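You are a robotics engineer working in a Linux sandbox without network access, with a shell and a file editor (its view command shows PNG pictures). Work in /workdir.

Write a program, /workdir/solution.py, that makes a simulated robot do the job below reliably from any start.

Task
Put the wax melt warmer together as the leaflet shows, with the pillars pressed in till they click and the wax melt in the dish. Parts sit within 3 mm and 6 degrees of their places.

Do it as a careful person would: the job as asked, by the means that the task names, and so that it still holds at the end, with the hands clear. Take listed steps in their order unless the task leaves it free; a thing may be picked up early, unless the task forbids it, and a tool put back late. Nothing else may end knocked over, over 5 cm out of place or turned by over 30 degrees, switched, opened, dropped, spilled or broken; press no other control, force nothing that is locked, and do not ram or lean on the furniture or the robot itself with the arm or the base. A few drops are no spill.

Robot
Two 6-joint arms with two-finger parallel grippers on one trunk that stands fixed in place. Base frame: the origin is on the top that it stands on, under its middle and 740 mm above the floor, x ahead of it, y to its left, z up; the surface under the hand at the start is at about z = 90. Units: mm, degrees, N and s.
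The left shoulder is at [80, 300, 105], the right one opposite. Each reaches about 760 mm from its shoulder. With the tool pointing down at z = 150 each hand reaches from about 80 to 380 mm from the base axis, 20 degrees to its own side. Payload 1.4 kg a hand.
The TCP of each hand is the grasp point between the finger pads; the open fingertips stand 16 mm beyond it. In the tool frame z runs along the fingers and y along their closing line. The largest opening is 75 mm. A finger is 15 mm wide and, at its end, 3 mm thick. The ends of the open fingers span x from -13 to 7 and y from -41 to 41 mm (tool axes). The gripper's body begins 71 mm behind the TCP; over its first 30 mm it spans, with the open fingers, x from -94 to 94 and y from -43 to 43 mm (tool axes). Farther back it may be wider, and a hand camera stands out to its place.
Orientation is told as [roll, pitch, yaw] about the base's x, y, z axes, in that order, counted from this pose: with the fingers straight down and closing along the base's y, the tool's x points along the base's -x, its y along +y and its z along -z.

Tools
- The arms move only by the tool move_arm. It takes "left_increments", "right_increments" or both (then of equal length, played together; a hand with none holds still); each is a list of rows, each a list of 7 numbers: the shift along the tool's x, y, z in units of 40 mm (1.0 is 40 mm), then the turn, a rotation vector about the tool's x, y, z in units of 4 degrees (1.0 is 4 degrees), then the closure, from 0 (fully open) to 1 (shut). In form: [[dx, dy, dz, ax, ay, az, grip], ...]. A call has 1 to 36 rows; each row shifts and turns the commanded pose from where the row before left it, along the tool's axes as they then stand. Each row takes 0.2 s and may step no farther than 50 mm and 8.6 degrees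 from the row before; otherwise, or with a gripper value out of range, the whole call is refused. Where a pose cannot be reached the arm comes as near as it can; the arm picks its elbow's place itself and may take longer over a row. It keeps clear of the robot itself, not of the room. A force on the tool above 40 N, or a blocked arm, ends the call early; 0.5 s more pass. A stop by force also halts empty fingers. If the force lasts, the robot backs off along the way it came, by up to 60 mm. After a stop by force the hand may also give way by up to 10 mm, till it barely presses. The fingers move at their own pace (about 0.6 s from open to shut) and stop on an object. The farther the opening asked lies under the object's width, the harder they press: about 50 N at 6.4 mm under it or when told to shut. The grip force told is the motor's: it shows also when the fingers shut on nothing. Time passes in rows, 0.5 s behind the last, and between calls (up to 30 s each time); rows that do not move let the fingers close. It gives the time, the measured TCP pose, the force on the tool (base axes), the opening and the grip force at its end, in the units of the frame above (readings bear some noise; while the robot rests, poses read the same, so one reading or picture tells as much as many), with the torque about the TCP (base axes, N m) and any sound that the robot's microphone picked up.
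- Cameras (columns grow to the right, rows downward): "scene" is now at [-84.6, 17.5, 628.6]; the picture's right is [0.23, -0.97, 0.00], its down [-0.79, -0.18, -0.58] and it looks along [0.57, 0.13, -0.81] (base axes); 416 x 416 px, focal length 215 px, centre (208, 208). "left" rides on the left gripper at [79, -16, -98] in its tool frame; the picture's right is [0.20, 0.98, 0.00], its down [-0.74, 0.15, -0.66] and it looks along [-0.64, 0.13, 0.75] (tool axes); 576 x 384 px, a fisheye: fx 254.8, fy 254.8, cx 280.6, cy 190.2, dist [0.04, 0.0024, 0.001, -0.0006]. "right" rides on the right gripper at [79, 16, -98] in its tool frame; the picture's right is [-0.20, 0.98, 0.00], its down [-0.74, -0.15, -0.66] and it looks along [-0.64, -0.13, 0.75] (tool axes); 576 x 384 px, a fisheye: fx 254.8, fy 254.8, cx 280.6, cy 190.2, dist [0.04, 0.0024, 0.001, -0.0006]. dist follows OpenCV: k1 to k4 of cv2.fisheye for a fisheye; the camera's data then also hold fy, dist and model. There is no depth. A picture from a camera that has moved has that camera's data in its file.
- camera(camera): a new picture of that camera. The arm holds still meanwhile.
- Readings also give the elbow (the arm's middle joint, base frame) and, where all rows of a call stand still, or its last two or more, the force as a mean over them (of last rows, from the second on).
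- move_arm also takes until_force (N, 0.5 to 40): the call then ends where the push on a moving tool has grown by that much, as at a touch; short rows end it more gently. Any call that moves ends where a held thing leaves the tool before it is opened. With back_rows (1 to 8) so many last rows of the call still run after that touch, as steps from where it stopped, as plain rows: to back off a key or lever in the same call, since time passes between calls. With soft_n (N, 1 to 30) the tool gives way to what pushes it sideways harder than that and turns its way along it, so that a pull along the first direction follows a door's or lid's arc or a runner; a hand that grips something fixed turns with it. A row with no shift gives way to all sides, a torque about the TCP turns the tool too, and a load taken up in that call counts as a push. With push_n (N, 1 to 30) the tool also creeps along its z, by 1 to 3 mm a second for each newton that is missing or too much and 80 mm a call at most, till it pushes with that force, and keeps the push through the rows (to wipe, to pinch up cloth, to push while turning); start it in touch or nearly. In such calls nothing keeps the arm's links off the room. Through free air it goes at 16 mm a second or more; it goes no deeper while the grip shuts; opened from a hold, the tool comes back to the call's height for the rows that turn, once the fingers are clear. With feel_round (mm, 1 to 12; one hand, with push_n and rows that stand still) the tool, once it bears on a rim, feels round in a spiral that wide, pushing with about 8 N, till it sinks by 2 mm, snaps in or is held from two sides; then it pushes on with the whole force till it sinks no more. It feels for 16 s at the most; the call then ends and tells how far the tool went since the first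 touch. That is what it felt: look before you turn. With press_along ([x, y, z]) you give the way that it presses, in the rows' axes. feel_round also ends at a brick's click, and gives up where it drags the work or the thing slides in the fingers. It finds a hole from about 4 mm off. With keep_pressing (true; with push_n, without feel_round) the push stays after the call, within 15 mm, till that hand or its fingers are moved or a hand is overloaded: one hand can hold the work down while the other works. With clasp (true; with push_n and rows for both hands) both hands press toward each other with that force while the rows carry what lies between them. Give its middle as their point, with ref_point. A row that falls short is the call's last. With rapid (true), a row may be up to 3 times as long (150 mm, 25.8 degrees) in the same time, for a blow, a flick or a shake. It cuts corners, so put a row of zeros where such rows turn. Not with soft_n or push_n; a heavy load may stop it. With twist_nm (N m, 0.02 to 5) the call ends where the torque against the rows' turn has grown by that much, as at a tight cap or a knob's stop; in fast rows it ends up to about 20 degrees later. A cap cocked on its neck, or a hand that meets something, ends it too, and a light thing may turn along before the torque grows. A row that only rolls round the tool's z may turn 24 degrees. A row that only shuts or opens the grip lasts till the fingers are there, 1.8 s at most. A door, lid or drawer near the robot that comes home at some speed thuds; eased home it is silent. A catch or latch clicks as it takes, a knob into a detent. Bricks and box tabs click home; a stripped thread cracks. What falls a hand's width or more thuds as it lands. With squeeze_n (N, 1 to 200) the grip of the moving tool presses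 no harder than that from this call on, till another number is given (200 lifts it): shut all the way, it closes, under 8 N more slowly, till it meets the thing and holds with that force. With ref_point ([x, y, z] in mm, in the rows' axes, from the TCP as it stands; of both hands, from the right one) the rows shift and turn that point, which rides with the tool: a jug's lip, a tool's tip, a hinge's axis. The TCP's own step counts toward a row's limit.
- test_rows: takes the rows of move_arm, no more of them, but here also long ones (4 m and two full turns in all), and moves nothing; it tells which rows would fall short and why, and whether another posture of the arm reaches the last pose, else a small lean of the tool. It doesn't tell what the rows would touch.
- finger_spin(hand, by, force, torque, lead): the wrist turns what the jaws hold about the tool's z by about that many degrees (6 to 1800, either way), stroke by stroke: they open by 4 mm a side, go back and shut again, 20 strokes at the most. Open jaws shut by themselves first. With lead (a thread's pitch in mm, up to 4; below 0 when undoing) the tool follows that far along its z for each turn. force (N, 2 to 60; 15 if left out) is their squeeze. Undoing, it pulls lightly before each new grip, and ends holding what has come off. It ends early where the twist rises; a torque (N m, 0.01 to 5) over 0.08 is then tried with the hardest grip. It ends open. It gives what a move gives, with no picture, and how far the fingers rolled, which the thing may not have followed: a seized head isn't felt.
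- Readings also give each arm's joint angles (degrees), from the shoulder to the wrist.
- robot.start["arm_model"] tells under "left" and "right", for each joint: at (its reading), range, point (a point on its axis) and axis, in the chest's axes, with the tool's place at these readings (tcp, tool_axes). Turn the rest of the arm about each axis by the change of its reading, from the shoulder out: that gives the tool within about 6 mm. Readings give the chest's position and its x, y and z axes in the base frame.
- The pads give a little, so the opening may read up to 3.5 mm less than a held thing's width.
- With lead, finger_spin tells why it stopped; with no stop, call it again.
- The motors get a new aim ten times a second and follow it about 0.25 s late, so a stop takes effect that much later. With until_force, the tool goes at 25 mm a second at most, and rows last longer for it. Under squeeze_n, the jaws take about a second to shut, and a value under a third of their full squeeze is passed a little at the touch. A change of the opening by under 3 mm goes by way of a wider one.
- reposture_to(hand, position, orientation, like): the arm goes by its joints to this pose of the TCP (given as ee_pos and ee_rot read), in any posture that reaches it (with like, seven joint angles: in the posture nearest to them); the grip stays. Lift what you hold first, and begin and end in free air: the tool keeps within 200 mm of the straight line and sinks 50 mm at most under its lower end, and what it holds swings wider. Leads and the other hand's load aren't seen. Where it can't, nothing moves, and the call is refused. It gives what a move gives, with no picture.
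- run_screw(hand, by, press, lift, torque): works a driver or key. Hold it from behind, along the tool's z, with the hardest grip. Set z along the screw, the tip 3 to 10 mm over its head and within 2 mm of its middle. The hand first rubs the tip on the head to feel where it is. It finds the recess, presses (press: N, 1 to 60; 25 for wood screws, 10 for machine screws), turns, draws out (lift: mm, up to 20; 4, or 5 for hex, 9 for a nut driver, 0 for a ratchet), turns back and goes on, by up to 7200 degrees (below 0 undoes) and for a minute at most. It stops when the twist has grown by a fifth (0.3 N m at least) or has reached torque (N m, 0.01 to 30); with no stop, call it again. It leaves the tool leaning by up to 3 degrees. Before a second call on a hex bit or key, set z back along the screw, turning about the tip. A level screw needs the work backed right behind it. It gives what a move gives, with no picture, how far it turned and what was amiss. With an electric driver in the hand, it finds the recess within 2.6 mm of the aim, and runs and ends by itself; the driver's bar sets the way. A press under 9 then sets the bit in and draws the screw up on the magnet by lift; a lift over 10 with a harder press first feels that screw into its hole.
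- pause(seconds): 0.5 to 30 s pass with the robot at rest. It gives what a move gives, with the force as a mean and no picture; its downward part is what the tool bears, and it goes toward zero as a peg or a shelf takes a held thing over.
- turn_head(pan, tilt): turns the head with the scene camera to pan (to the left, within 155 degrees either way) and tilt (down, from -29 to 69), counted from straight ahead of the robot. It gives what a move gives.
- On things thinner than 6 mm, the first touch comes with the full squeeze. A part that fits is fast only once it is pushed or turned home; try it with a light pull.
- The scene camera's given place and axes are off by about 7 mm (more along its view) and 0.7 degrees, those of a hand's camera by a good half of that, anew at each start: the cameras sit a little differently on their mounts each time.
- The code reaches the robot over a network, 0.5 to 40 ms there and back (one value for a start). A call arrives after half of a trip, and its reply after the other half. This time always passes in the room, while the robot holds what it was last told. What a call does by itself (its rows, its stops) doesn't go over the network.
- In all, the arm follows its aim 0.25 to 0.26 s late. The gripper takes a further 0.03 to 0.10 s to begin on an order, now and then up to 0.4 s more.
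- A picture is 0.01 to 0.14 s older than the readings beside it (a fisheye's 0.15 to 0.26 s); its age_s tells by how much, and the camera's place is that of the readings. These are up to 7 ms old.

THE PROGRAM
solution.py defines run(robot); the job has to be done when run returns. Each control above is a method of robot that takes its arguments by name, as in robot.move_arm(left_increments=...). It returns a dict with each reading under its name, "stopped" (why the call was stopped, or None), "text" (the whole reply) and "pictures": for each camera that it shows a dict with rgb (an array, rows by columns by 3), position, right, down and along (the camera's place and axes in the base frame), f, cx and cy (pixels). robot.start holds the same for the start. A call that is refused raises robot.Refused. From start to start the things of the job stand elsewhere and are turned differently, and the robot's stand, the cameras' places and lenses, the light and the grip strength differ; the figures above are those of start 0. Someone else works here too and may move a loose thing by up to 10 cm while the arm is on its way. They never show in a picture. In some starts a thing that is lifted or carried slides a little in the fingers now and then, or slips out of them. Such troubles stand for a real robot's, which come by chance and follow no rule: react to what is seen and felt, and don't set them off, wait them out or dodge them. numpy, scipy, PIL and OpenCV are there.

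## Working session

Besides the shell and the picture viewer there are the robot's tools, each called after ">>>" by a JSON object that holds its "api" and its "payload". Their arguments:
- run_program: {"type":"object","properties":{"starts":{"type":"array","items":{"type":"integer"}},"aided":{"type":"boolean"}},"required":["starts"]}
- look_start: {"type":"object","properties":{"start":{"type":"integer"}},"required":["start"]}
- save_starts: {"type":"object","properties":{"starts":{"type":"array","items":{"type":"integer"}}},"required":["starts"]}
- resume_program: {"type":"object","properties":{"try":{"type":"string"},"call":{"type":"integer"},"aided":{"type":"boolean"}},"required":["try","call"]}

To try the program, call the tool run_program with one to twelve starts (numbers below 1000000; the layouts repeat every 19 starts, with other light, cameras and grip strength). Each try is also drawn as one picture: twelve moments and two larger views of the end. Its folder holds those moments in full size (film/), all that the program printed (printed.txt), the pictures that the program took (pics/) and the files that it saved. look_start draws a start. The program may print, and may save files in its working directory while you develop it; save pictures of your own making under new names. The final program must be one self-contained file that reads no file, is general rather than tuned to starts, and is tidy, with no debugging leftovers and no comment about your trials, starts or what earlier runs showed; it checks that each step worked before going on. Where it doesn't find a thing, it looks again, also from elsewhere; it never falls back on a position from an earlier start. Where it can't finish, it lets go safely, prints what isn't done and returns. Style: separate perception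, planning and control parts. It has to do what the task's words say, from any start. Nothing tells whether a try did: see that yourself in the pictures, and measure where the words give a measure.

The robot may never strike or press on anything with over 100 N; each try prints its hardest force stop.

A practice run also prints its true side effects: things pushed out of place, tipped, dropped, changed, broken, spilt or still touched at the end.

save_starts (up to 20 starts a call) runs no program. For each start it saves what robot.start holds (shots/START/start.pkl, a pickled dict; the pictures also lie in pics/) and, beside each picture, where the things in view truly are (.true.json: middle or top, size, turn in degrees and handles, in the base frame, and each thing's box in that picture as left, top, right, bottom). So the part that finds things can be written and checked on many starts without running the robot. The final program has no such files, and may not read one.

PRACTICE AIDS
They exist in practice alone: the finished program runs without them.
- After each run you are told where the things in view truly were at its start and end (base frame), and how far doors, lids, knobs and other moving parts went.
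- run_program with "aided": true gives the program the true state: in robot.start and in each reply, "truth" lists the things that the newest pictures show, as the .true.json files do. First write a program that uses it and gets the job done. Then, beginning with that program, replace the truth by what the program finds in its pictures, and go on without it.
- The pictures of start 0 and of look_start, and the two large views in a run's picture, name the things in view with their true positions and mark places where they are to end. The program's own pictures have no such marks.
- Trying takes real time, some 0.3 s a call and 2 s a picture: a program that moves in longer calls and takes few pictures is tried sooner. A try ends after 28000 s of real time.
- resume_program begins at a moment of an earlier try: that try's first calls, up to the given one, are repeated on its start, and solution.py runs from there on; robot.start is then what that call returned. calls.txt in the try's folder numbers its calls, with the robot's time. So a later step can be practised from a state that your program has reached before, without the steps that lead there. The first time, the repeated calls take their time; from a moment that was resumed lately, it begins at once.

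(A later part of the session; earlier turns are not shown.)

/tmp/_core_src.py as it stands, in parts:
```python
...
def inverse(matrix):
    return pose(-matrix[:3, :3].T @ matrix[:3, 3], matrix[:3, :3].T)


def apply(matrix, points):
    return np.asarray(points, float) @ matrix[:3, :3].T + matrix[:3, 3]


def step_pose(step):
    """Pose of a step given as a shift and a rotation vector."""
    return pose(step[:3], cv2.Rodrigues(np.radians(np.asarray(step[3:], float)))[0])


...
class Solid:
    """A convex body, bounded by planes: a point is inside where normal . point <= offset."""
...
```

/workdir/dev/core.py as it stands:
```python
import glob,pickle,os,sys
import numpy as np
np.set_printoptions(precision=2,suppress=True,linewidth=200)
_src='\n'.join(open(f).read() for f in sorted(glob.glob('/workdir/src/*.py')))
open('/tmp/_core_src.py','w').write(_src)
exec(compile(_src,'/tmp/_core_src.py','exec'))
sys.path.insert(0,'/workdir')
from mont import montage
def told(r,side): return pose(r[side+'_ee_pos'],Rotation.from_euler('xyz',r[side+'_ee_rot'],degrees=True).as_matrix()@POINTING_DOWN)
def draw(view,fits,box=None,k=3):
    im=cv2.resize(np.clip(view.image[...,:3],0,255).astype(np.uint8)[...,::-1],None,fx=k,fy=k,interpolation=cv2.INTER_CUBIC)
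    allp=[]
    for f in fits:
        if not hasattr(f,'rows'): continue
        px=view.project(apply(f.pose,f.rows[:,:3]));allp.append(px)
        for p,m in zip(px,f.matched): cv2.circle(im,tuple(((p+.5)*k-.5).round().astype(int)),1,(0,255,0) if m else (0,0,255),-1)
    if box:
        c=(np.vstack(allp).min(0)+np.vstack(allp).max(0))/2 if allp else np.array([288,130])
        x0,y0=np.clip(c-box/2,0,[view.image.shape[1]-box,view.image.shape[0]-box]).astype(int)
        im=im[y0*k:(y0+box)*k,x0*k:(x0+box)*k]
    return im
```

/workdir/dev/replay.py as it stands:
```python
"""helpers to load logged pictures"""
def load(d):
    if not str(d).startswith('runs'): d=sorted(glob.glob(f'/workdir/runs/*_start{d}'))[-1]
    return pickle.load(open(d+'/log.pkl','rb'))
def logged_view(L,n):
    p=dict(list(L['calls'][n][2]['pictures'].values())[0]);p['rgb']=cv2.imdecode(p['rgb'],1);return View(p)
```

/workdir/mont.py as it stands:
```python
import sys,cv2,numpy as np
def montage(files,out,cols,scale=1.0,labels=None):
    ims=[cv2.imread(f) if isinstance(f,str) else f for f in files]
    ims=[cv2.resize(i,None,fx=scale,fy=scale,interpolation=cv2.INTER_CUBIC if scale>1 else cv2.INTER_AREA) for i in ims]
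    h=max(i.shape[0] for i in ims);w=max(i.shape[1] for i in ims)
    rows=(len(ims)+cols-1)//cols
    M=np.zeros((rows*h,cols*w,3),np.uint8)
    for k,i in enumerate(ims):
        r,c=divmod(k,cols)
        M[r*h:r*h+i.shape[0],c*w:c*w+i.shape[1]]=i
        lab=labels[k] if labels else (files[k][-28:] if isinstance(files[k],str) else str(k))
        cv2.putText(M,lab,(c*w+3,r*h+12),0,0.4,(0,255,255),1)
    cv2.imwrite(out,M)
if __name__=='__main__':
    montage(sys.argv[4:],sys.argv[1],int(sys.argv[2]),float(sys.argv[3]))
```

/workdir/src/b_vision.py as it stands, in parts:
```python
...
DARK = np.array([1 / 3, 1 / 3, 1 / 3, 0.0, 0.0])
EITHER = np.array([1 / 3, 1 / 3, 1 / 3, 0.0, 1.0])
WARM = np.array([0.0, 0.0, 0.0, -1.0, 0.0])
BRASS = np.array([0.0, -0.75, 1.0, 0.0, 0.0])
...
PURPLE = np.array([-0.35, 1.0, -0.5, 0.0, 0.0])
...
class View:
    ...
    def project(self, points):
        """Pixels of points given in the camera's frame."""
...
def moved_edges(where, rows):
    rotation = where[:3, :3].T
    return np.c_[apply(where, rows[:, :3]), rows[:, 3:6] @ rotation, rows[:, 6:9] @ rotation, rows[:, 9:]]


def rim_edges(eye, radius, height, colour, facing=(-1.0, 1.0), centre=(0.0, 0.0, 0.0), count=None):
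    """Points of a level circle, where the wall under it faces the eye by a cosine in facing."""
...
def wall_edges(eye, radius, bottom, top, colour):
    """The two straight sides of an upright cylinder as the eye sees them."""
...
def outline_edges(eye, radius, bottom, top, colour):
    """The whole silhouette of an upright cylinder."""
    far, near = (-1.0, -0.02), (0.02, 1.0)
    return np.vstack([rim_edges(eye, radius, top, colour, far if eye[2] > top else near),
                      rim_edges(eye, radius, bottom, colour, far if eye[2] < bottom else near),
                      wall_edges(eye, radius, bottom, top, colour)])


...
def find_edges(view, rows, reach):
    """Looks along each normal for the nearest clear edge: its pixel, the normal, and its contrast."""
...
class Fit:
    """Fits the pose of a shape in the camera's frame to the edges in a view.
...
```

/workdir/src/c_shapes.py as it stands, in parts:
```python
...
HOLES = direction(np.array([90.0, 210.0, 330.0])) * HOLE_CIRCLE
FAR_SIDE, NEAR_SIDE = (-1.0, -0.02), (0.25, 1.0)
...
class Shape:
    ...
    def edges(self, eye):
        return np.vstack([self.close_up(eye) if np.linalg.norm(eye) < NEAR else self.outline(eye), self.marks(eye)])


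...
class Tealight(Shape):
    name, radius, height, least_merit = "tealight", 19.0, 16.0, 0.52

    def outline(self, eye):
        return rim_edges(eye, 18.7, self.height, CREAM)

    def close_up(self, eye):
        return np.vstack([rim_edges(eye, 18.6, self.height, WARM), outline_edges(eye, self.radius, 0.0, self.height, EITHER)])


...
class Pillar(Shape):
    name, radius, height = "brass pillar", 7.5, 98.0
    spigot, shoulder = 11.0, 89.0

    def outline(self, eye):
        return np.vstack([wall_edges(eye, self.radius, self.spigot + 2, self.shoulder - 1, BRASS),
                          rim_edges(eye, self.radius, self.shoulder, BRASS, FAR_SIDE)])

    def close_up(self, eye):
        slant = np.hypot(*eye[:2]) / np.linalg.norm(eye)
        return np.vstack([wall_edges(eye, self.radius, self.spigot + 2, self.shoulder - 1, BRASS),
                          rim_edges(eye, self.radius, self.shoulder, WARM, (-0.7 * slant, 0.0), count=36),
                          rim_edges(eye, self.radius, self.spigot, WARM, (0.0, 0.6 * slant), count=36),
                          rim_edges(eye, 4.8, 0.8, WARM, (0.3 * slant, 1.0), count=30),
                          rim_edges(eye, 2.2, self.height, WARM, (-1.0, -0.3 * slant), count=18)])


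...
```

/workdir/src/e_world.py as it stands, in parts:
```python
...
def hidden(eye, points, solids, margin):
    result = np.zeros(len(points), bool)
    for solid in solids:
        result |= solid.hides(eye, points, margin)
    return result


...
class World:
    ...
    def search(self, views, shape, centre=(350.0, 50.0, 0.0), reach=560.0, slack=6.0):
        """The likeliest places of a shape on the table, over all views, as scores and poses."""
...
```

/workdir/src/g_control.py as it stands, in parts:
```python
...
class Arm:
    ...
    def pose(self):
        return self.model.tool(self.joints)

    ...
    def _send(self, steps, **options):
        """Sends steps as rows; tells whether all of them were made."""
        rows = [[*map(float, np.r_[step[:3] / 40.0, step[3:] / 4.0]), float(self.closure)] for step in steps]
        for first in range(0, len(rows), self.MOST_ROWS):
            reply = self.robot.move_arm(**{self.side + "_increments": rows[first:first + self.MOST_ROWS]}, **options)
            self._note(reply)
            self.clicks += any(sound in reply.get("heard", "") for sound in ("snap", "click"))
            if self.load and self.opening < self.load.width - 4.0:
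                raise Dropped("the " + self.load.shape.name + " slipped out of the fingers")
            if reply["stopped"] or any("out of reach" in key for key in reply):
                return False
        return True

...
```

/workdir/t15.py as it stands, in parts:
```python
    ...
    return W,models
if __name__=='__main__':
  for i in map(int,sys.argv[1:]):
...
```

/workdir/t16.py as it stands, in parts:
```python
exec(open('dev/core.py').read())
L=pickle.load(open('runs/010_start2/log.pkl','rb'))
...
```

```bash
cd /workdir && cat > lg.py <<'EOF'
"""lg.py start [from_pattern] [lines] : compact log"""
import sys,glob,re
d=sys.argv[1]
if not d.startswith('runs'): d=sorted(glob.glob(f'/workdir/runs/*_start{d}'))[-1]
lines=open(d+'/dev.txt').read().split('\n')
pat=sys.argv[2] if len(sys.argv)>2 else '== fit_part'
n=int(sys.argv[3]) if len(sys.argv)>3 else 60
i=next(k for k,l in enumerate(lines) if re.search(pat,l))
for l in [l for l in lines[i:] if ' picture ' not in l][:n]:
    l=re.sub(r' +',' ',l).replace('move_arm ','').replace("'until_force'",'uf').replace('the force on the tool changed by as much as was asked','FORCE').replace('[ ','[').replace(' ]',']')
    print(l[:170])
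EOF
python3 lg.py 5 "== fit_part dish ring" 125
```

```text
== fit_part dish ring 
 plan left 1.3 [-52. 15. -1.]
 plan right 11.8 [48. 45. -1.]
== take left dish ring 
#115 left n=1 t=149.2 [302.1, 254.5, 128.5] F [0.0, 0.8, -0.4] w 49.8 0.0 
 plan left 1.3 [-52. 15. -1.]
#116 left n=19 t=154.0 [223.0, 9.5, 65.2] F [-2.1, 3.0, -0.9] w 49.8 0.0 
 sight #117 dish ring ok sh 0.97 n 152 sur 1.3 [200.16 -26.28 0.36] yaw 124.6 tilt 0.1
#118 left n=5 t=155.8 [231.2, 0.6, 32.1] F [-0.8, 0.8, 1.1] w 49.8 0.0 
 sight #119 dish ring ok sh 0.83 n 125 sur 2.5 [200.82 -24.61 0.8] yaw 125.0 tilt 0.1
#120 left n=2 t=156.9 [232.5, -1.4, 22.1] F [-0.4, -1.4, 1.2] w 49.8 0.1 
 sight #121 dish ring ok sh 0.81 n 116 sur 2.2 [200.94 -24.38 0.61] yaw 125.0 tilt 0.1
#122 left n=2 t=158.5 {'squeeze_n': 45.0} [231.1, -1.5, 21.5] F [-1.4, 1.9, 2.4] w 30.0 41.2 
#123 left n=3 t=159.7 [231.5, 0.0, 34.9] F [-0.4, 0.8, -2.5] w 30.0 41.1 
 held dish ring SLIP ok sh 0.59 n 83 sur 3.0 [-3.13 0.09 -0.47 -1.19 -0.89 -3.69]
== put left 
#125 left n=20 t=164.5 [346.1, 265.1, 142.2] F [2.8, -0.9, -0.7] w 30.0 40.6 
 held dish ring ok sh 0.67 n 98 sur 0.9 [-3.04 0.19 0. -0.92 -0.82 -4.63]
 sight #126 slate base ok sh 0.79 n 50 sur 1.2 [345.19 219.7 0.2] yaw 167.9 tilt 0.1
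 offset [5.15 24.25]
#127 left n=3 t=166.1 [347.6, 259.2, 131.1] F [-0.1, -0.2, -0.9] w 30.0 40.8 
 held dish ring ok sh 0.71 n 104 sur 0.9 [-3.01 0.11 -0.02 -1.04 -0.84 -4.72]
 sight #128 slate base ok sh 0.74 n 42 sur 1.6 [344.84 218.95 0.2] yaw 167.9 tilt 0.0
 offset [0.82 12.67]
#129 left n=5 t=168.1 {uf: 9.0} [348.0, 261.2, 122.7] F [-2.6, -0.2, -2.8] w 30.0 41.0 stopped in row 5 (left hand): FORCE; the comman {'stopped in row 5 (left hand)': "F
 held dish ring ok sh 0.72 n 104 sur 0.8 [-2.86 0.22 -0.37 -0.59 -0.48 -4.87]
 sight #130 slate base ok sh 0.75 n 38 sur 1.6 [344.85 219.41 0.3] yaw 168.0 tilt 0.0
 offset [1.21 4.56]
#131 left n=3 t=169.6 {uf: 14.0} [347.3, 259.7, 119.7] F [1.5, 1.2, 4.5] w 30.0 41.1 
#132 left n=1 t=170.4 [347.7, 259.6, 121.5] F [-4.2, 0.3, -4.7] w 30.0 41.1 
 held dish ring ok sh 0.73 n 107 sur 0.9 [-2.82 0.14 -0.45 -0.72 -0.37 -4.98]
 sight #133 slate base ok sh 0.66 n 33 sur 2.2 [344.45 218.15 0.43] yaw 167.8 tilt 0.1
 offset [1. 2.95]
#134 left n=4 t=172.1 [348.9, 258.7, 142.1] F [-3.8, 0.5, -4.6] w 30.0 40.6 
#135 left n=1 t=172.8 [346.5, 259.0, 142.6] F [2.4, -0.7, -0.1] w 30.0 41.2 
 held dish ring ok sh 0.72 n 105 sur 0.8 [-3.15 0.34 -0.16 -0.34 -0.71 -4.41]
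 sight #136 slate base ok sh 0.63 n 44 sur 1.1 [344.87 219.69 0.42] yaw 168.0 tilt 0.0
 offset [2.41 24.51]
#137 left n=3 t=174.4 [345.5, 259.7, 130.9] F [-1.5, -0.1, -2.9] w 30.0 41.1 
 held dish ring ok sh 0.71 n 103 sur 0.7 [-3.05 0.29 -0.24 -0.47 -0.63 -4.56]
 sight #138 slate base ok sh 0.72 n 39 sur 1.2 [344.8 219.5 0.19] yaw 168.0 tilt 0.1
 offset [2.25 12.71]
#139 left n=2 t=175.8 [346.9, 260.5, 130.6] F [2.5, -0.5, -0.3] w 30.0 40.8 
 held dish ring ok sh 0.71 n 104 sur 0.7 [-3.11 0.33 -0.25 -0.42 -0.61 -4.45]
 sight #140 slate base ok sh 0.69 n 38 sur 1.6 [344.58 220.34 -0.05] yaw 168.1 tilt 0.2
 offset [0.48 12.71]
#141 left n=5 t=177.7 {uf: 9.0} [347.2, 261.6, 124.3] F [-1.8, -0.2, -2.4] w 30.0 41.2 stopped in row 5 (left hand): FORCE; the comman {'stopped in row 5 (left hand)': "F
 held dish ring ok sh 0.73 n 104 sur 0.7 [-3.08 0.26 -0.44 -0.47 -0.42 -4.56]
 sight #142 slate base ok sh 0.74 n 39 sur 1.6 [344.97 220.29 0.01] yaw 168.1 tilt 0.1
 offset [1.04 6.62]
#143 left n=3 t=179.2 [347.7, 261.8, 139.4] F [-1.7, 0.6, -4.0] w 30.0 40.9 
#144 left n=1 t=180.0 [347.1, 261.0, 143.4] F [-2.4, 1.3, -3.4] w 30.0 41.0 
 held dish ring ok sh 0.68 n 99 sur 0.9 [-3.18 0.4 -0.09 -0.12 -0.82 -4.45]
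 sight #145 slate base ok sh 0.71 n 48 sur 1.9 [345.13 218.77 0.46] yaw 168.0 tilt 0.0
 offset [1.16 24.89]
#146 left n=3 t=181.6 [346.6, 258.9, 131.6] F [1.2, -0.8, -0.3] w 30.0 41.5 
 held dish ring ok sh 0.73 n 106 sur 0.7 [-3.16 0.34 -0.3 -0.33 -0.52 -4.47]
 sight #147 slate base ok sh 0.68 n 39 sur 1.6 [344.72 218.86 0.1] yaw 168.0 tilt 0.1
 offset [1.44 13.69]
#148 left n=2 t=182.9 [348.1, 259.4, 129.9] F [0.5, -1.0, -0.9] w 30.0 40.8 
 held dish ring ok sh 0.73 n 106 sur 0.7 [-3.12 0.33 -0.34 -0.36 -0.49 -4.48]
 sight #149 slate base ok sh 0.73 n 43 sur 1.4 [345.27 220.25 0.12] yaw 168.2 tilt 0.1
 offset [1.58 11.92]
#150 left n=3 t=184.5 [346.0, 261.1, 130.2] F [2.1, -2.2, -1.1] w 30.0 40.1 
 held dish ring ok sh 0.72 n 105 sur 0.8 [-3.09 0.4 -0.2 -0.22 -0.65 -4.5]
 sight #151 slate base ok sh 0.79 n 42 sur 1.2 [345.16 220.16 0.31] yaw 168.1 tilt 0.1
 offset [1.17 11.95]
#152 left n=3 t=186.1 [346.9, 261.6, 130.7] F [0.7, -0.3, 0.4] w 30.0 40.9 
 held dish ring ok sh 0.71 n 103 sur 0.7 [-3.09 0.37 -0.28 -0.29 -0.56 -4.53]
 sight #153 slate base ok sh 0.67 n 37 sur 1.5 [344.94 220.03 0.08] yaw 168.1 tilt 0.1
 offset [1.2 12.44]
#154 left n=5 t=188.1 {uf: 9.0} [347.7, 261.6, 119.1] F [2.1, 0.2, 3.5] w 30.0 40.8 
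#155 left n=1 t=188.8 [348.0, 262.0, 120.5] F [-1.7, -0.5, -3.7] w 30.0 41.6 
 held dish ring ok sh 0.71 n 103 sur 0.7 [-3.07 0.28 -0.4 -0.43 -0.52 -4.61]
 sight #156 slate base ok sh 0.72 n 36 sur 1.7 [345.12 220.48 0.3] yaw 168.2 tilt 0.1
 offset [2.01 2.69]
#157 left n=2 t=190.2 {uf: 14.0} [347.5, 260.2, 118.2] F [-1.4, 2.4, 4.0] w 30.1 41.0 
#158 left n=1 t=190.9 [347.5, 259.5, 118.8] F [2.2, 1.7, 3.2] w 30.0 41.6 
 held dish ring ok sh 0.73 n 107 sur 1.0 [-2.86 0.35 -0.36 0. -0.74 -4.97]
 sight #159 slate base ok sh 0.76 n 38 sur 2.1 [344.48 218.85 0.23] yaw 168.1 tilt 0.1
 offset [1.05 0.67]
#160 left n=1 t=193.1 [347.7, 260.3, 118.8] F [0.3, -0.4, -0.4] w 40.2 0.1 
#161 left n=5 t=194.7 [342.7, 259.3, 157.7] F [0.6, 1.0, -0.7] w 40.2 0.0 
 sight #162 slate base ok sh 0.85 n 137 sur 2.3 [344.22 219.22 0.85] yaw 168.1 tilt 0.1
 member dish ring ok sh 0.88 n 105 sur 0.5 [0.11 -0.06 0.15 0.03 -0.14 0.]
== fit_part melt dish 
 plan left 2.2 [-54. 15. 1.]
 plan right 8.3 [33. 45. 1.]
== take left melt dish 
#163 left n=1 t=196.0 [342.4, 259.1, 158.1] F [0.0, -0.6, -0.4] w 75.1 0.2 
 plan left 2.2 [-54. 15. 1.]
#164 left n=22 t=201.1 [351.8, -91.2, 72.6] F [-2.9, 5.0, -0.6] w 75.1 0.0 
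 sight #165 melt dish ok sh 0.84 n 80 sur 3.0 [358.33 -104.29 1.61] yaw -140.2 tilt 0.2
#166 left n=1 t=202.0 [353.1, -93.3, 76.8] F [1.4, -1.9, 0.3] w 75.1 0.1 
 sight #167 melt dish ok sh 0.85 n 81 sur 4.8 [357.92 -103.89 3.09] yaw -140.2 tilt 0.3
#168 left n=4 t=203.5 [356.5, -100.3, 50.6] F [-2.0, 0.9, -0.2] w 75.1 0.1 
 sight #169 melt dish ok sh 0.88 n 85 sur 2.5 [357.65 -104.02 1.41] yaw -140.3 tilt 0.1
#170 left n=3 t=204.8 [356.8, -102.1, 32.9] F [1.0, -0.9, 0.9] w 75.1 0.0 
 sight #171 melt dish ok sh 0.79 n 77 sur 2.8 [357.43 -103.82 1.59] yaw -140.2 tilt 0.1
#172 left n=2 t=206.9 {'squeeze_n': 22.0} [356.8, -102.2, 31.8] F [-1.0, 0.9, 0.8] w 57.8 19.6 
#173 left n=3 t=208.1 [356.5, -101.2, 48.4] F [-0.6, 0.5, -1.0] w 57.8 20.7 
 held melt dish ok sh 0.86 n 83 sur 4.1 [-0.74 0.14 -2.29 0.2 0.57 -0.05]
== put left 
#175 left n=21 t=213.2 [339.7, 221.2, 149.6] F [4.5, -1.8, 1.6] w 57.8 19.8 
 held melt dish ok sh 0.81 n 79 sur 3.9 [-0.72 0.03 -2.21 0.01 0.4 0.01]
 sight #176 slate base ok sh 0.74 n 69 sur 1.7 [344.71 218.73 0.2] yaw 168.1 tilt 0.1
 offset [3.04 24.33]
#177 left n=3 t=214.7 [343.3, 223.6, 137.5] F [-0.3, 0.2, 0.3] w 57.8 20.2 
 held melt dish ok sh 0.79 n 77 sur 3.9 [-0.67 -0.05 -2.25 -0. 0.35 0.01]
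 sight #178 slate base ok sh 0.71 n 65 sur 1.8 [345.07 220.54 0.14] yaw 168.3 tilt 0.1
 offset [0.68 12.07]
#179 left n=5 t=216.9 {uf: 9.0} [342.3, 223.6, 126.1] F [0.7, -1.0, 2.2] w 57.8 20.0 stopped in row 5 (left hand): FORCE; the comman {'stopped in row 5 (left hand)': "FOR
 held melt dish ok sh 0.80 n 77 sur 4.3 [-0.65 0.06 -2.44 0.2 0.86 -0.05]
 sight #180 slate base ok sh 0.69 n 65 sur 1.6 [344.71 219.8 0.55] yaw 168.2 tilt 0.0
 offset [0.86 0.69]
#181 left n=1 t=218.3 [342.7, 223.6, 126.3] F [-1.3, -0.3, -0.6] w 67.8 0.0 
#182 left n=5 t=219.8 [336.8, 225.1, 165.0] F [-0.4, -1.6, -2.2] w 67.8 0.0 
 sight #183 slate base ok sh 0.71 n 120 sur 2.0 [344.7 219.85 0.35] yaw 168.3 tilt 0.1
 member melt dish ok sh 0.81 n 59 sur 1.6 [-0.23 -0.74 0.53 -0.01 -0.08 -0.]
== fit_part wax melt 
 plan left 1.1 [22. 15. 1.]
 plan right inf None
== take left wax melt 
#184 left n=1 t=221.5 [336.7, 224.8, 165.5] F [-0.1, -0.7, 0.2] w 51.8 0.1 
 plan left 1.1 [22. 15. 1.]
```

```bash
cd /workdir && python3 sv.py 5 128,159 230 130 300 240 2.3
```

```text
(552, 1380, 3)
```

View /workdir/v/sv.png

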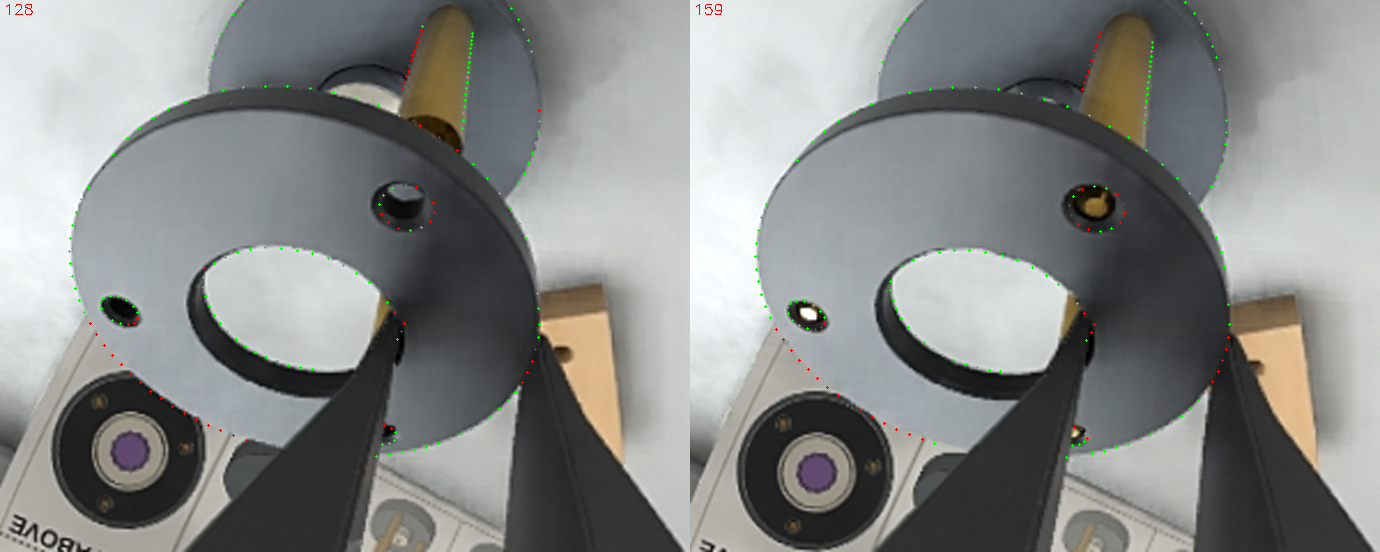

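```bash
cd /workdir && cat > geo.py <<'EOF'
"""Refines shape parameters from held pictures: maximises matched edges."""
exec(open('dev/core.py').read());exec(open('dev/replay.py').read())
from scipy.optimize import least_squares
def samples(name,runs,per=3):
    out=[]
    for d in runs:
        L=load(d);hs=[h for h in L['held'] if h[1]==name]
        for h in hs[:per]:
            v=logged_view(L,h[0]);v.fingers=[Solid(n,o) for n,o in h[6]];out.append((v,h[2],h[3],h[5],d,h[0]))
    return out
def refine(S,groups,P,spread,rounds=4,fixed=()):
    """groups(P,eye)-> dict name->rows"""
    poses=[s[1] for s in S];keys=[k for k in P if k not in fixed]
    for it in range(rounds):
        data=[]
        for i,(v,p0,m,_,_,_) in enumerate(S):
            def edges_at(w):
                rows=np.vstack(list(groups(P,inverse(w)[:3,3]).values()));return rows[~hidden(np.zeros(3),apply(w,rows[:,:3]),v.fingers,.5)]
            f=Fit(v,edges_at,poses[i],np.diag(spread)**2,reaches=(3,3,2));poses[i]=f.pose
            eye=inverse(f.pose)[:3,3];G=groups(P,eye);rows=np.vstack(list(G.values()));names=np.concatenate([[k]*len(r) for k,r in G.items()])
            keep=~hidden(np.zeros(3),apply(f.pose,rows[:,:3]),v.fingers,.5)
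            found,nrm,con=find_edges(v,moved_edges(f.pose,rows),2.5)
            base=lambda r,w:((v.project(apply(w,r[:,:3]))-found)*nrm).sum(1)
            e=base(rows,f.pose)
            Jp=np.array([(base(rows,f.pose@step_pose(.01*a))-e)/.01 for a in np.eye(6)]).T
            Jk=[]
            for k in keys:
                Q=dict(P);Q[k]+=1e-4;r2=np.vstack(list(groups(Q,eye).values()))
                Jk.append((base(r2,f.pose)-e)/1e-4 if len(r2)==len(rows) else 0*e)
            w=keep*np.clip((con-2)/10,0,1)/(1+(e/.6)**2)
            data.append((e,Jp,np.array(Jk).T,w,names,keep,con))
        N=np.eye(len(keys))*2.0;g=np.zeros(len(keys))
        for e,Jp,Jk,w,*_ in data:
            A=np.linalg.inv(Jp.T@(Jp*w[:,None])+np.diag(1/np.array(spread)**2)*.2);B=Jk.T@(Jp*w[:,None])
            N+=Jk.T@(Jk*w[:,None])-B@A@B.T;g+=Jk.T@(w*e)-B@A@(Jp.T@(w*e))
        for k,d in zip(keys,-np.linalg.solve(N,g)): P[k]+=d
    print({k:round(float(x),2) for k,x in P.items()})
    e,names,keep,con=[np.concatenate([d[i] for d in data]) for i in (0,4,5,6)]
    for k in dict.fromkeys(names):
        s=keep&(names==k)
        if s.any(): print('  ',k,'n',s.sum()//len(S),'matched %.2f'%np.mean((abs(e[s])<1)&(con[s]>3)),'med %.2f'%np.median(e[s]),'mad %.2f'%np.median(abs(e[s])),'con',int(np.median(con[s])))
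    return poses
def ring(P,eye):
    return dict(sil=outline_edges(eye,P['R'],0,P['H'],EITHER),neartop=rim_edges(eye,P['R'],P['H'],-DARK,NEAR_SIDE),
      boreb=rim_edges(eye,P['bb'],0,EITHER,FAR_SIDE),boretn=rim_edges(eye,P['bt'],P['H'],EITHER,NEAR_SIDE),boretf=rim_edges(eye,P['bt'],P['H'],DARK,FAR_SIDE),
      holes=np.vstack([rim_edges(eye,P['h'],P['H'],DARK,centre=h*P['hc']/43.4,count=24) for h in HOLES]))
def dish(P,eye):
    return dict(inner=rim_edges(eye,P['ri'],P['hi'],DARK,(-1,0)),far=rim_edges(eye,P['ro'],P['ho'],-DARK,FAR_SIDE),
      near=rim_edges(eye,P['rn'],P['hn'],-DARK,(0.1,1)),innear=rim_edges(eye,P['rin'],P['ho'],DARK,(0.1,1)),
      bottom=rim_edges(eye,P['rb'],P['hb'],EITHER,(0.02,1)),wall=wall_edges(eye,P['R'],13,30,EITHER))
def tea(P,eye):
    return dict(warm=rim_edges(eye,P['rw'],P['hw'],WARM),far=rim_edges(eye,P['R'],P['H'],EITHER,FAR_SIDE),bottom=rim_edges(eye,P['rb'],P['hb'],EITHER,(0.02,1)),wall=wall_edges(eye,P['R'],0,16,EITHER))
def melt(P,eye):
    return dict(far=rim_edges(eye,P['rt'],P['H'],PURPLE,FAR_SIDE),bottom=rim_edges(eye,P['rb'],P['hb'],PURPLE,(0.02,1)),wall=wall_edges(eye,P['R'],0,19,PURPLE))
def pillar(P,eye):
    s=np.hypot(*eye[:2])/np.linalg.norm(eye)
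    return dict(wall=wall_edges(eye,P['R'],13,88,BRASS),sh=rim_edges(eye,P['R'],P['sh'],WARM,(-.7*s,0),count=36),low=rim_edges(eye,P['R'],P['lo'],WARM,(0,.6*s),count=36),
      tip=rim_edges(eye,P['rt'],P['ht'],WARM,(.3*s,1),count=30),pin=rim_edges(eye,P['rp'],P['hp'],WARM,(-1,-.3*s),count=18))
if __name__=='__main__':
    runs=sorted(glob.glob('runs/'+sys.argv[1]))
    runs=[r for r in runs if os.path.exists(r+'/log.pkl')]
    which=sys.argv[2:]
    if 'ring' in which: refine(samples('dish ring',runs),ring,dict(R=54.,H=9.,bb=24.4,bt=24.4,h=5.6,hc=43.4),(2,2,2,2,2,3),fixed=('R',))
    if 'dish' in which: refine(samples('melt dish',runs),dish,dict(ri=26.,hi=31.,ro=28.6,ho=31.5,rn=28.8,hn=31.,rin=26.,rb=28.6,hb=10.,R=29.),(2,2,2,1,1,.1),fixed=('R','ho'))
    if 'tea' in which: refine(samples('tealight',runs),tea,dict(rw=18.6,hw=16.,R=19.,H=16.,rb=19.,hb=0.),(2,2,2,1,1,.1),fixed=('R','H'))
    if 'melt' in which: refine(samples('wax melt',runs),melt,dict(rt=14.3,H=19.,rb=14.3,hb=0.,R=14.3),(2,2,2,1,1,.1),fixed=('H','R'))
    if 'pillar' in which: refine(samples('brass pillar',runs,12),pillar,dict(R=7.5,sh=89.,lo=11.,rt=4.8,ht=.8,rp=2.2,hp=98.),(1,1,1,1,1,.1),fixed=('R','hp'))
EOF
OMP_NUM_THREADS=1 python3 geo.py '011*' ring dish tea melt pillar; python3 lg.py 5 "== take left wax" 24
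```

```text
{'R': 54.0, 'H': 8.91, 'bb': 24.99, 'bt': 25.14, 'h': 5.31, 'hc': 43.43}
   sil n 76 matched 0.90 med 0.01 mad 0.19 con 37
   neartop n 18 matched 0.79 med 0.50 mad 0.50 con 12
   boreb n 18 matched 0.77 med -0.31 mad 0.51 con 39
   boretn n 16 matched 0.84 med -0.02 mad 0.34 con 26
   boretf n 17 matched 0.97 med -0.03 mad 0.09 con 48
   holes n 63 matched 0.88 med 0.06 mad 0.14 con 33
{'ri': 26.16, 'hi': 31.25, 'ro': 28.95, 'ho': 31.5, 'rn': 29.26, 'hn': 31.88, 'rin': 26.09, 'rb': 29.1, 'hb': 10.4, 'R': 29.0}
   inner n 30 matched 0.71 med 0.01 mad 0.32 con 47
   far n 33 matched 0.96 med 0.00 mad 0.18 con 41
   near n 21 matched 0.60 med 0.13 mad 0.63 con 11
   innear n 19 matched 0.53 med 0.27 mad 0.72 con 23
   bottom n 23 matched 0.89 med 0.04 mad 0.13 con 21
   wall n 8 matched 0.88 med 0.06 mad 0.32 con 38
{'rw': 18.39, 'hw': 15.92, 'R': 19.0, 'H': 16.0, 'rb': 19.21, 'hb': 0.82}
   warm n 36 matched 0.94 med -0.00 mad 0.18 con 5
   far n 19 matched 0.93 med -0.01 mad 0.21 con 27
   bottom n 16 matched 0.95 med 0.01 mad 0.11 con 17
   wall n 8 matched 0.81 med -0.19 mad 0.50 con 17
{'rt': 13.87, 'H': 19.0, 'rb': 14.29, 'hb': 1.74, 'R': 14.3}
   far n 14 matched 0.77 med -0.02 mad 0.26 con 8
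   bottom n 12 matched 0.93 med -0.10 mad 0.39 con 10
   wall n 10 matched 0.80 med -0.24 mad 0.56 con 5
{'R': 7.5, 'sh': 89.54, 'lo': 10.16, 'rt': 4.73, 'ht': -0.85, 'rp': 1.9, 'hp': 98.0}
   wall n 32 matched 0.88 med 0.14 mad 0.20 con 18
   sh n 0 matched 1.00 med 0.02 mad 0.15 con 16
   low n 6 matched 0.79 med 0.16 mad 0.36 con 13
   tip n 11 matched 0.93 med -0.02 mad 0.12 con 14
   pin n 8 matched 0.97 med -0.00 mad 0.06 con 23
== take left wax melt 
#184 left n=1 t=221.5 [336.7, 224.8, 165.5] F [-0.1, -0.7, 0.2] w 51.8 0.1 
 plan left 1.1 [22. 15. 1.]
#185 left n=17 t=225.7 [315.6, 407.7, 68.2] F [1.1, -0.1, 1.5] w 51.8 0.0 
 sight #186 wax melt ok sh 0.61 n 22 sur 1.4 [330.96 408.63 -0.81] yaw -137.7 tilt 0.2
#187 left n=5 t=227.4 [323.9, 408.7, 38.3] F [0.1, -0.6, 1.2] w 51.8 0.1 
 sight #188 wax melt ok sh 0.59 n 22 sur 0.6 [331.63 408.95 -0.22] yaw -137.7 tilt 0.0
#189 left n=2 t=228.4 [325.6, 411.2, 25.9] F [0.7, 0.2, 1.1] w 51.8 0.0 
 sight #190 wax melt ok sh 0.68 n 25 sur 0.8 [331.44 409.54 -0.2] yaw -137.7 tilt 0.0
#191 left n=2 t=231.1 {'squeeze_n': 12.0} [325.9, 411.8, 25.2] F [-0.2, 0.0, 1.5] w 27.9 13.1 
#192 left n=3 t=232.2 [326.2, 411.8, 39.4] F [-0.7, 0.2, -2.0] w 27.9 13.6 
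 held wax melt BAD sh 0.54 n 20 sur 1.2 [-0. 0. -0. 0. 0. 0.]
== put left 
#194 left n=19 t=236.9 [341.8, 223.8, 174.3] F [2.4, 0.1, 1.8] w 27.9 13.6 
 held wax melt SLIP ok sh 0.81 n 30 sur 1.2 [-1.29 0.18 0.55 -0.1 -0.93 0.02]
 sight #195 slate base ok sh 0.72 n 94 sur 1.9 [344.16 219.62 -0.31] yaw 168.2 tilt 0.2
 offset [1.6 37.26]
#196 left n=3 t=238.3 [341.2, 223.4, 162.4] F [1.8, -0.6, 2.5] w 27.9 13.1 
 held wax melt ok sh 0.78 n 29 sur 1.2 [-1.7 0.34 0.99 -0.19 -0.83 0.02]
 sight #197 slate base ok sh 0.71 n 89 sur 2.2 [343.58 219.53 -0.16] yaw 168.2 tilt 0.2
 offset [1.69 24.72]
#198 left n=3 t=239.8 [340.6, 224.1, 164.5] F [-2.8, 1.1, -2.5] w 27.9 13.5 
 held wax melt ok sh 0.81 n 30 sur 1.2 [-1.72 0.34 0.97 -0.17 -0.85 0.01]
 sight #199 slate base ok sh 0.74 n 96 sur 2.0 [344.39 219.51 0.55] yaw 168.2 tilt 0.1
```

```bash
cd /workdir && grep -n "picture" runs/011_start5/dev.txt | tail -4 | cut -d: -f2 | tr '\n' ' '; python3 sv.py 5 190,193,201,205 288 130 130 150 2.6
```

```text
#197 picture left #199 picture left #202 picture left #205 picture left Traceback (most recent call last):
  File "/workdir/sv.py", line 12, in <module>
    pics=L['calls'][n][2]['pictures'];p=list(pics.values())[0]
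                                        ~~~~~~~~~~~~~~~~~~~^^^
IndexError: list index out of range
```

View /workdir/v/sv.png

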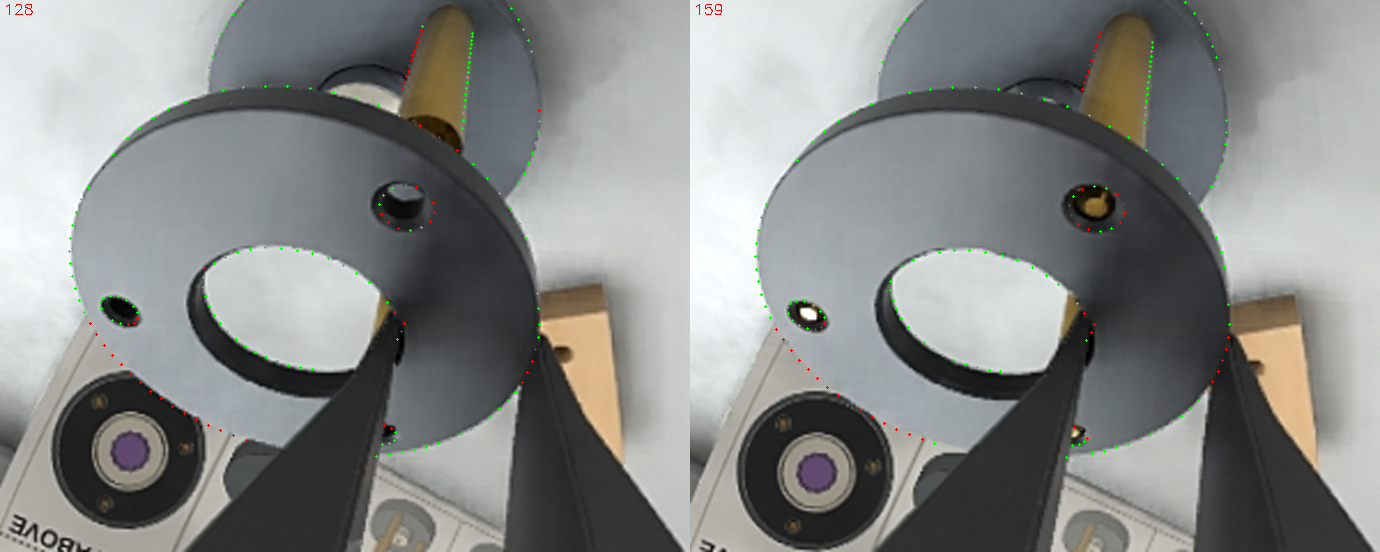

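```bash
cd /workdir && rm v/sv.png; python3 sv.py 5 190,193,202,205 288 130 130 150 2.6
```

```text
(390, 1352, 3)
```

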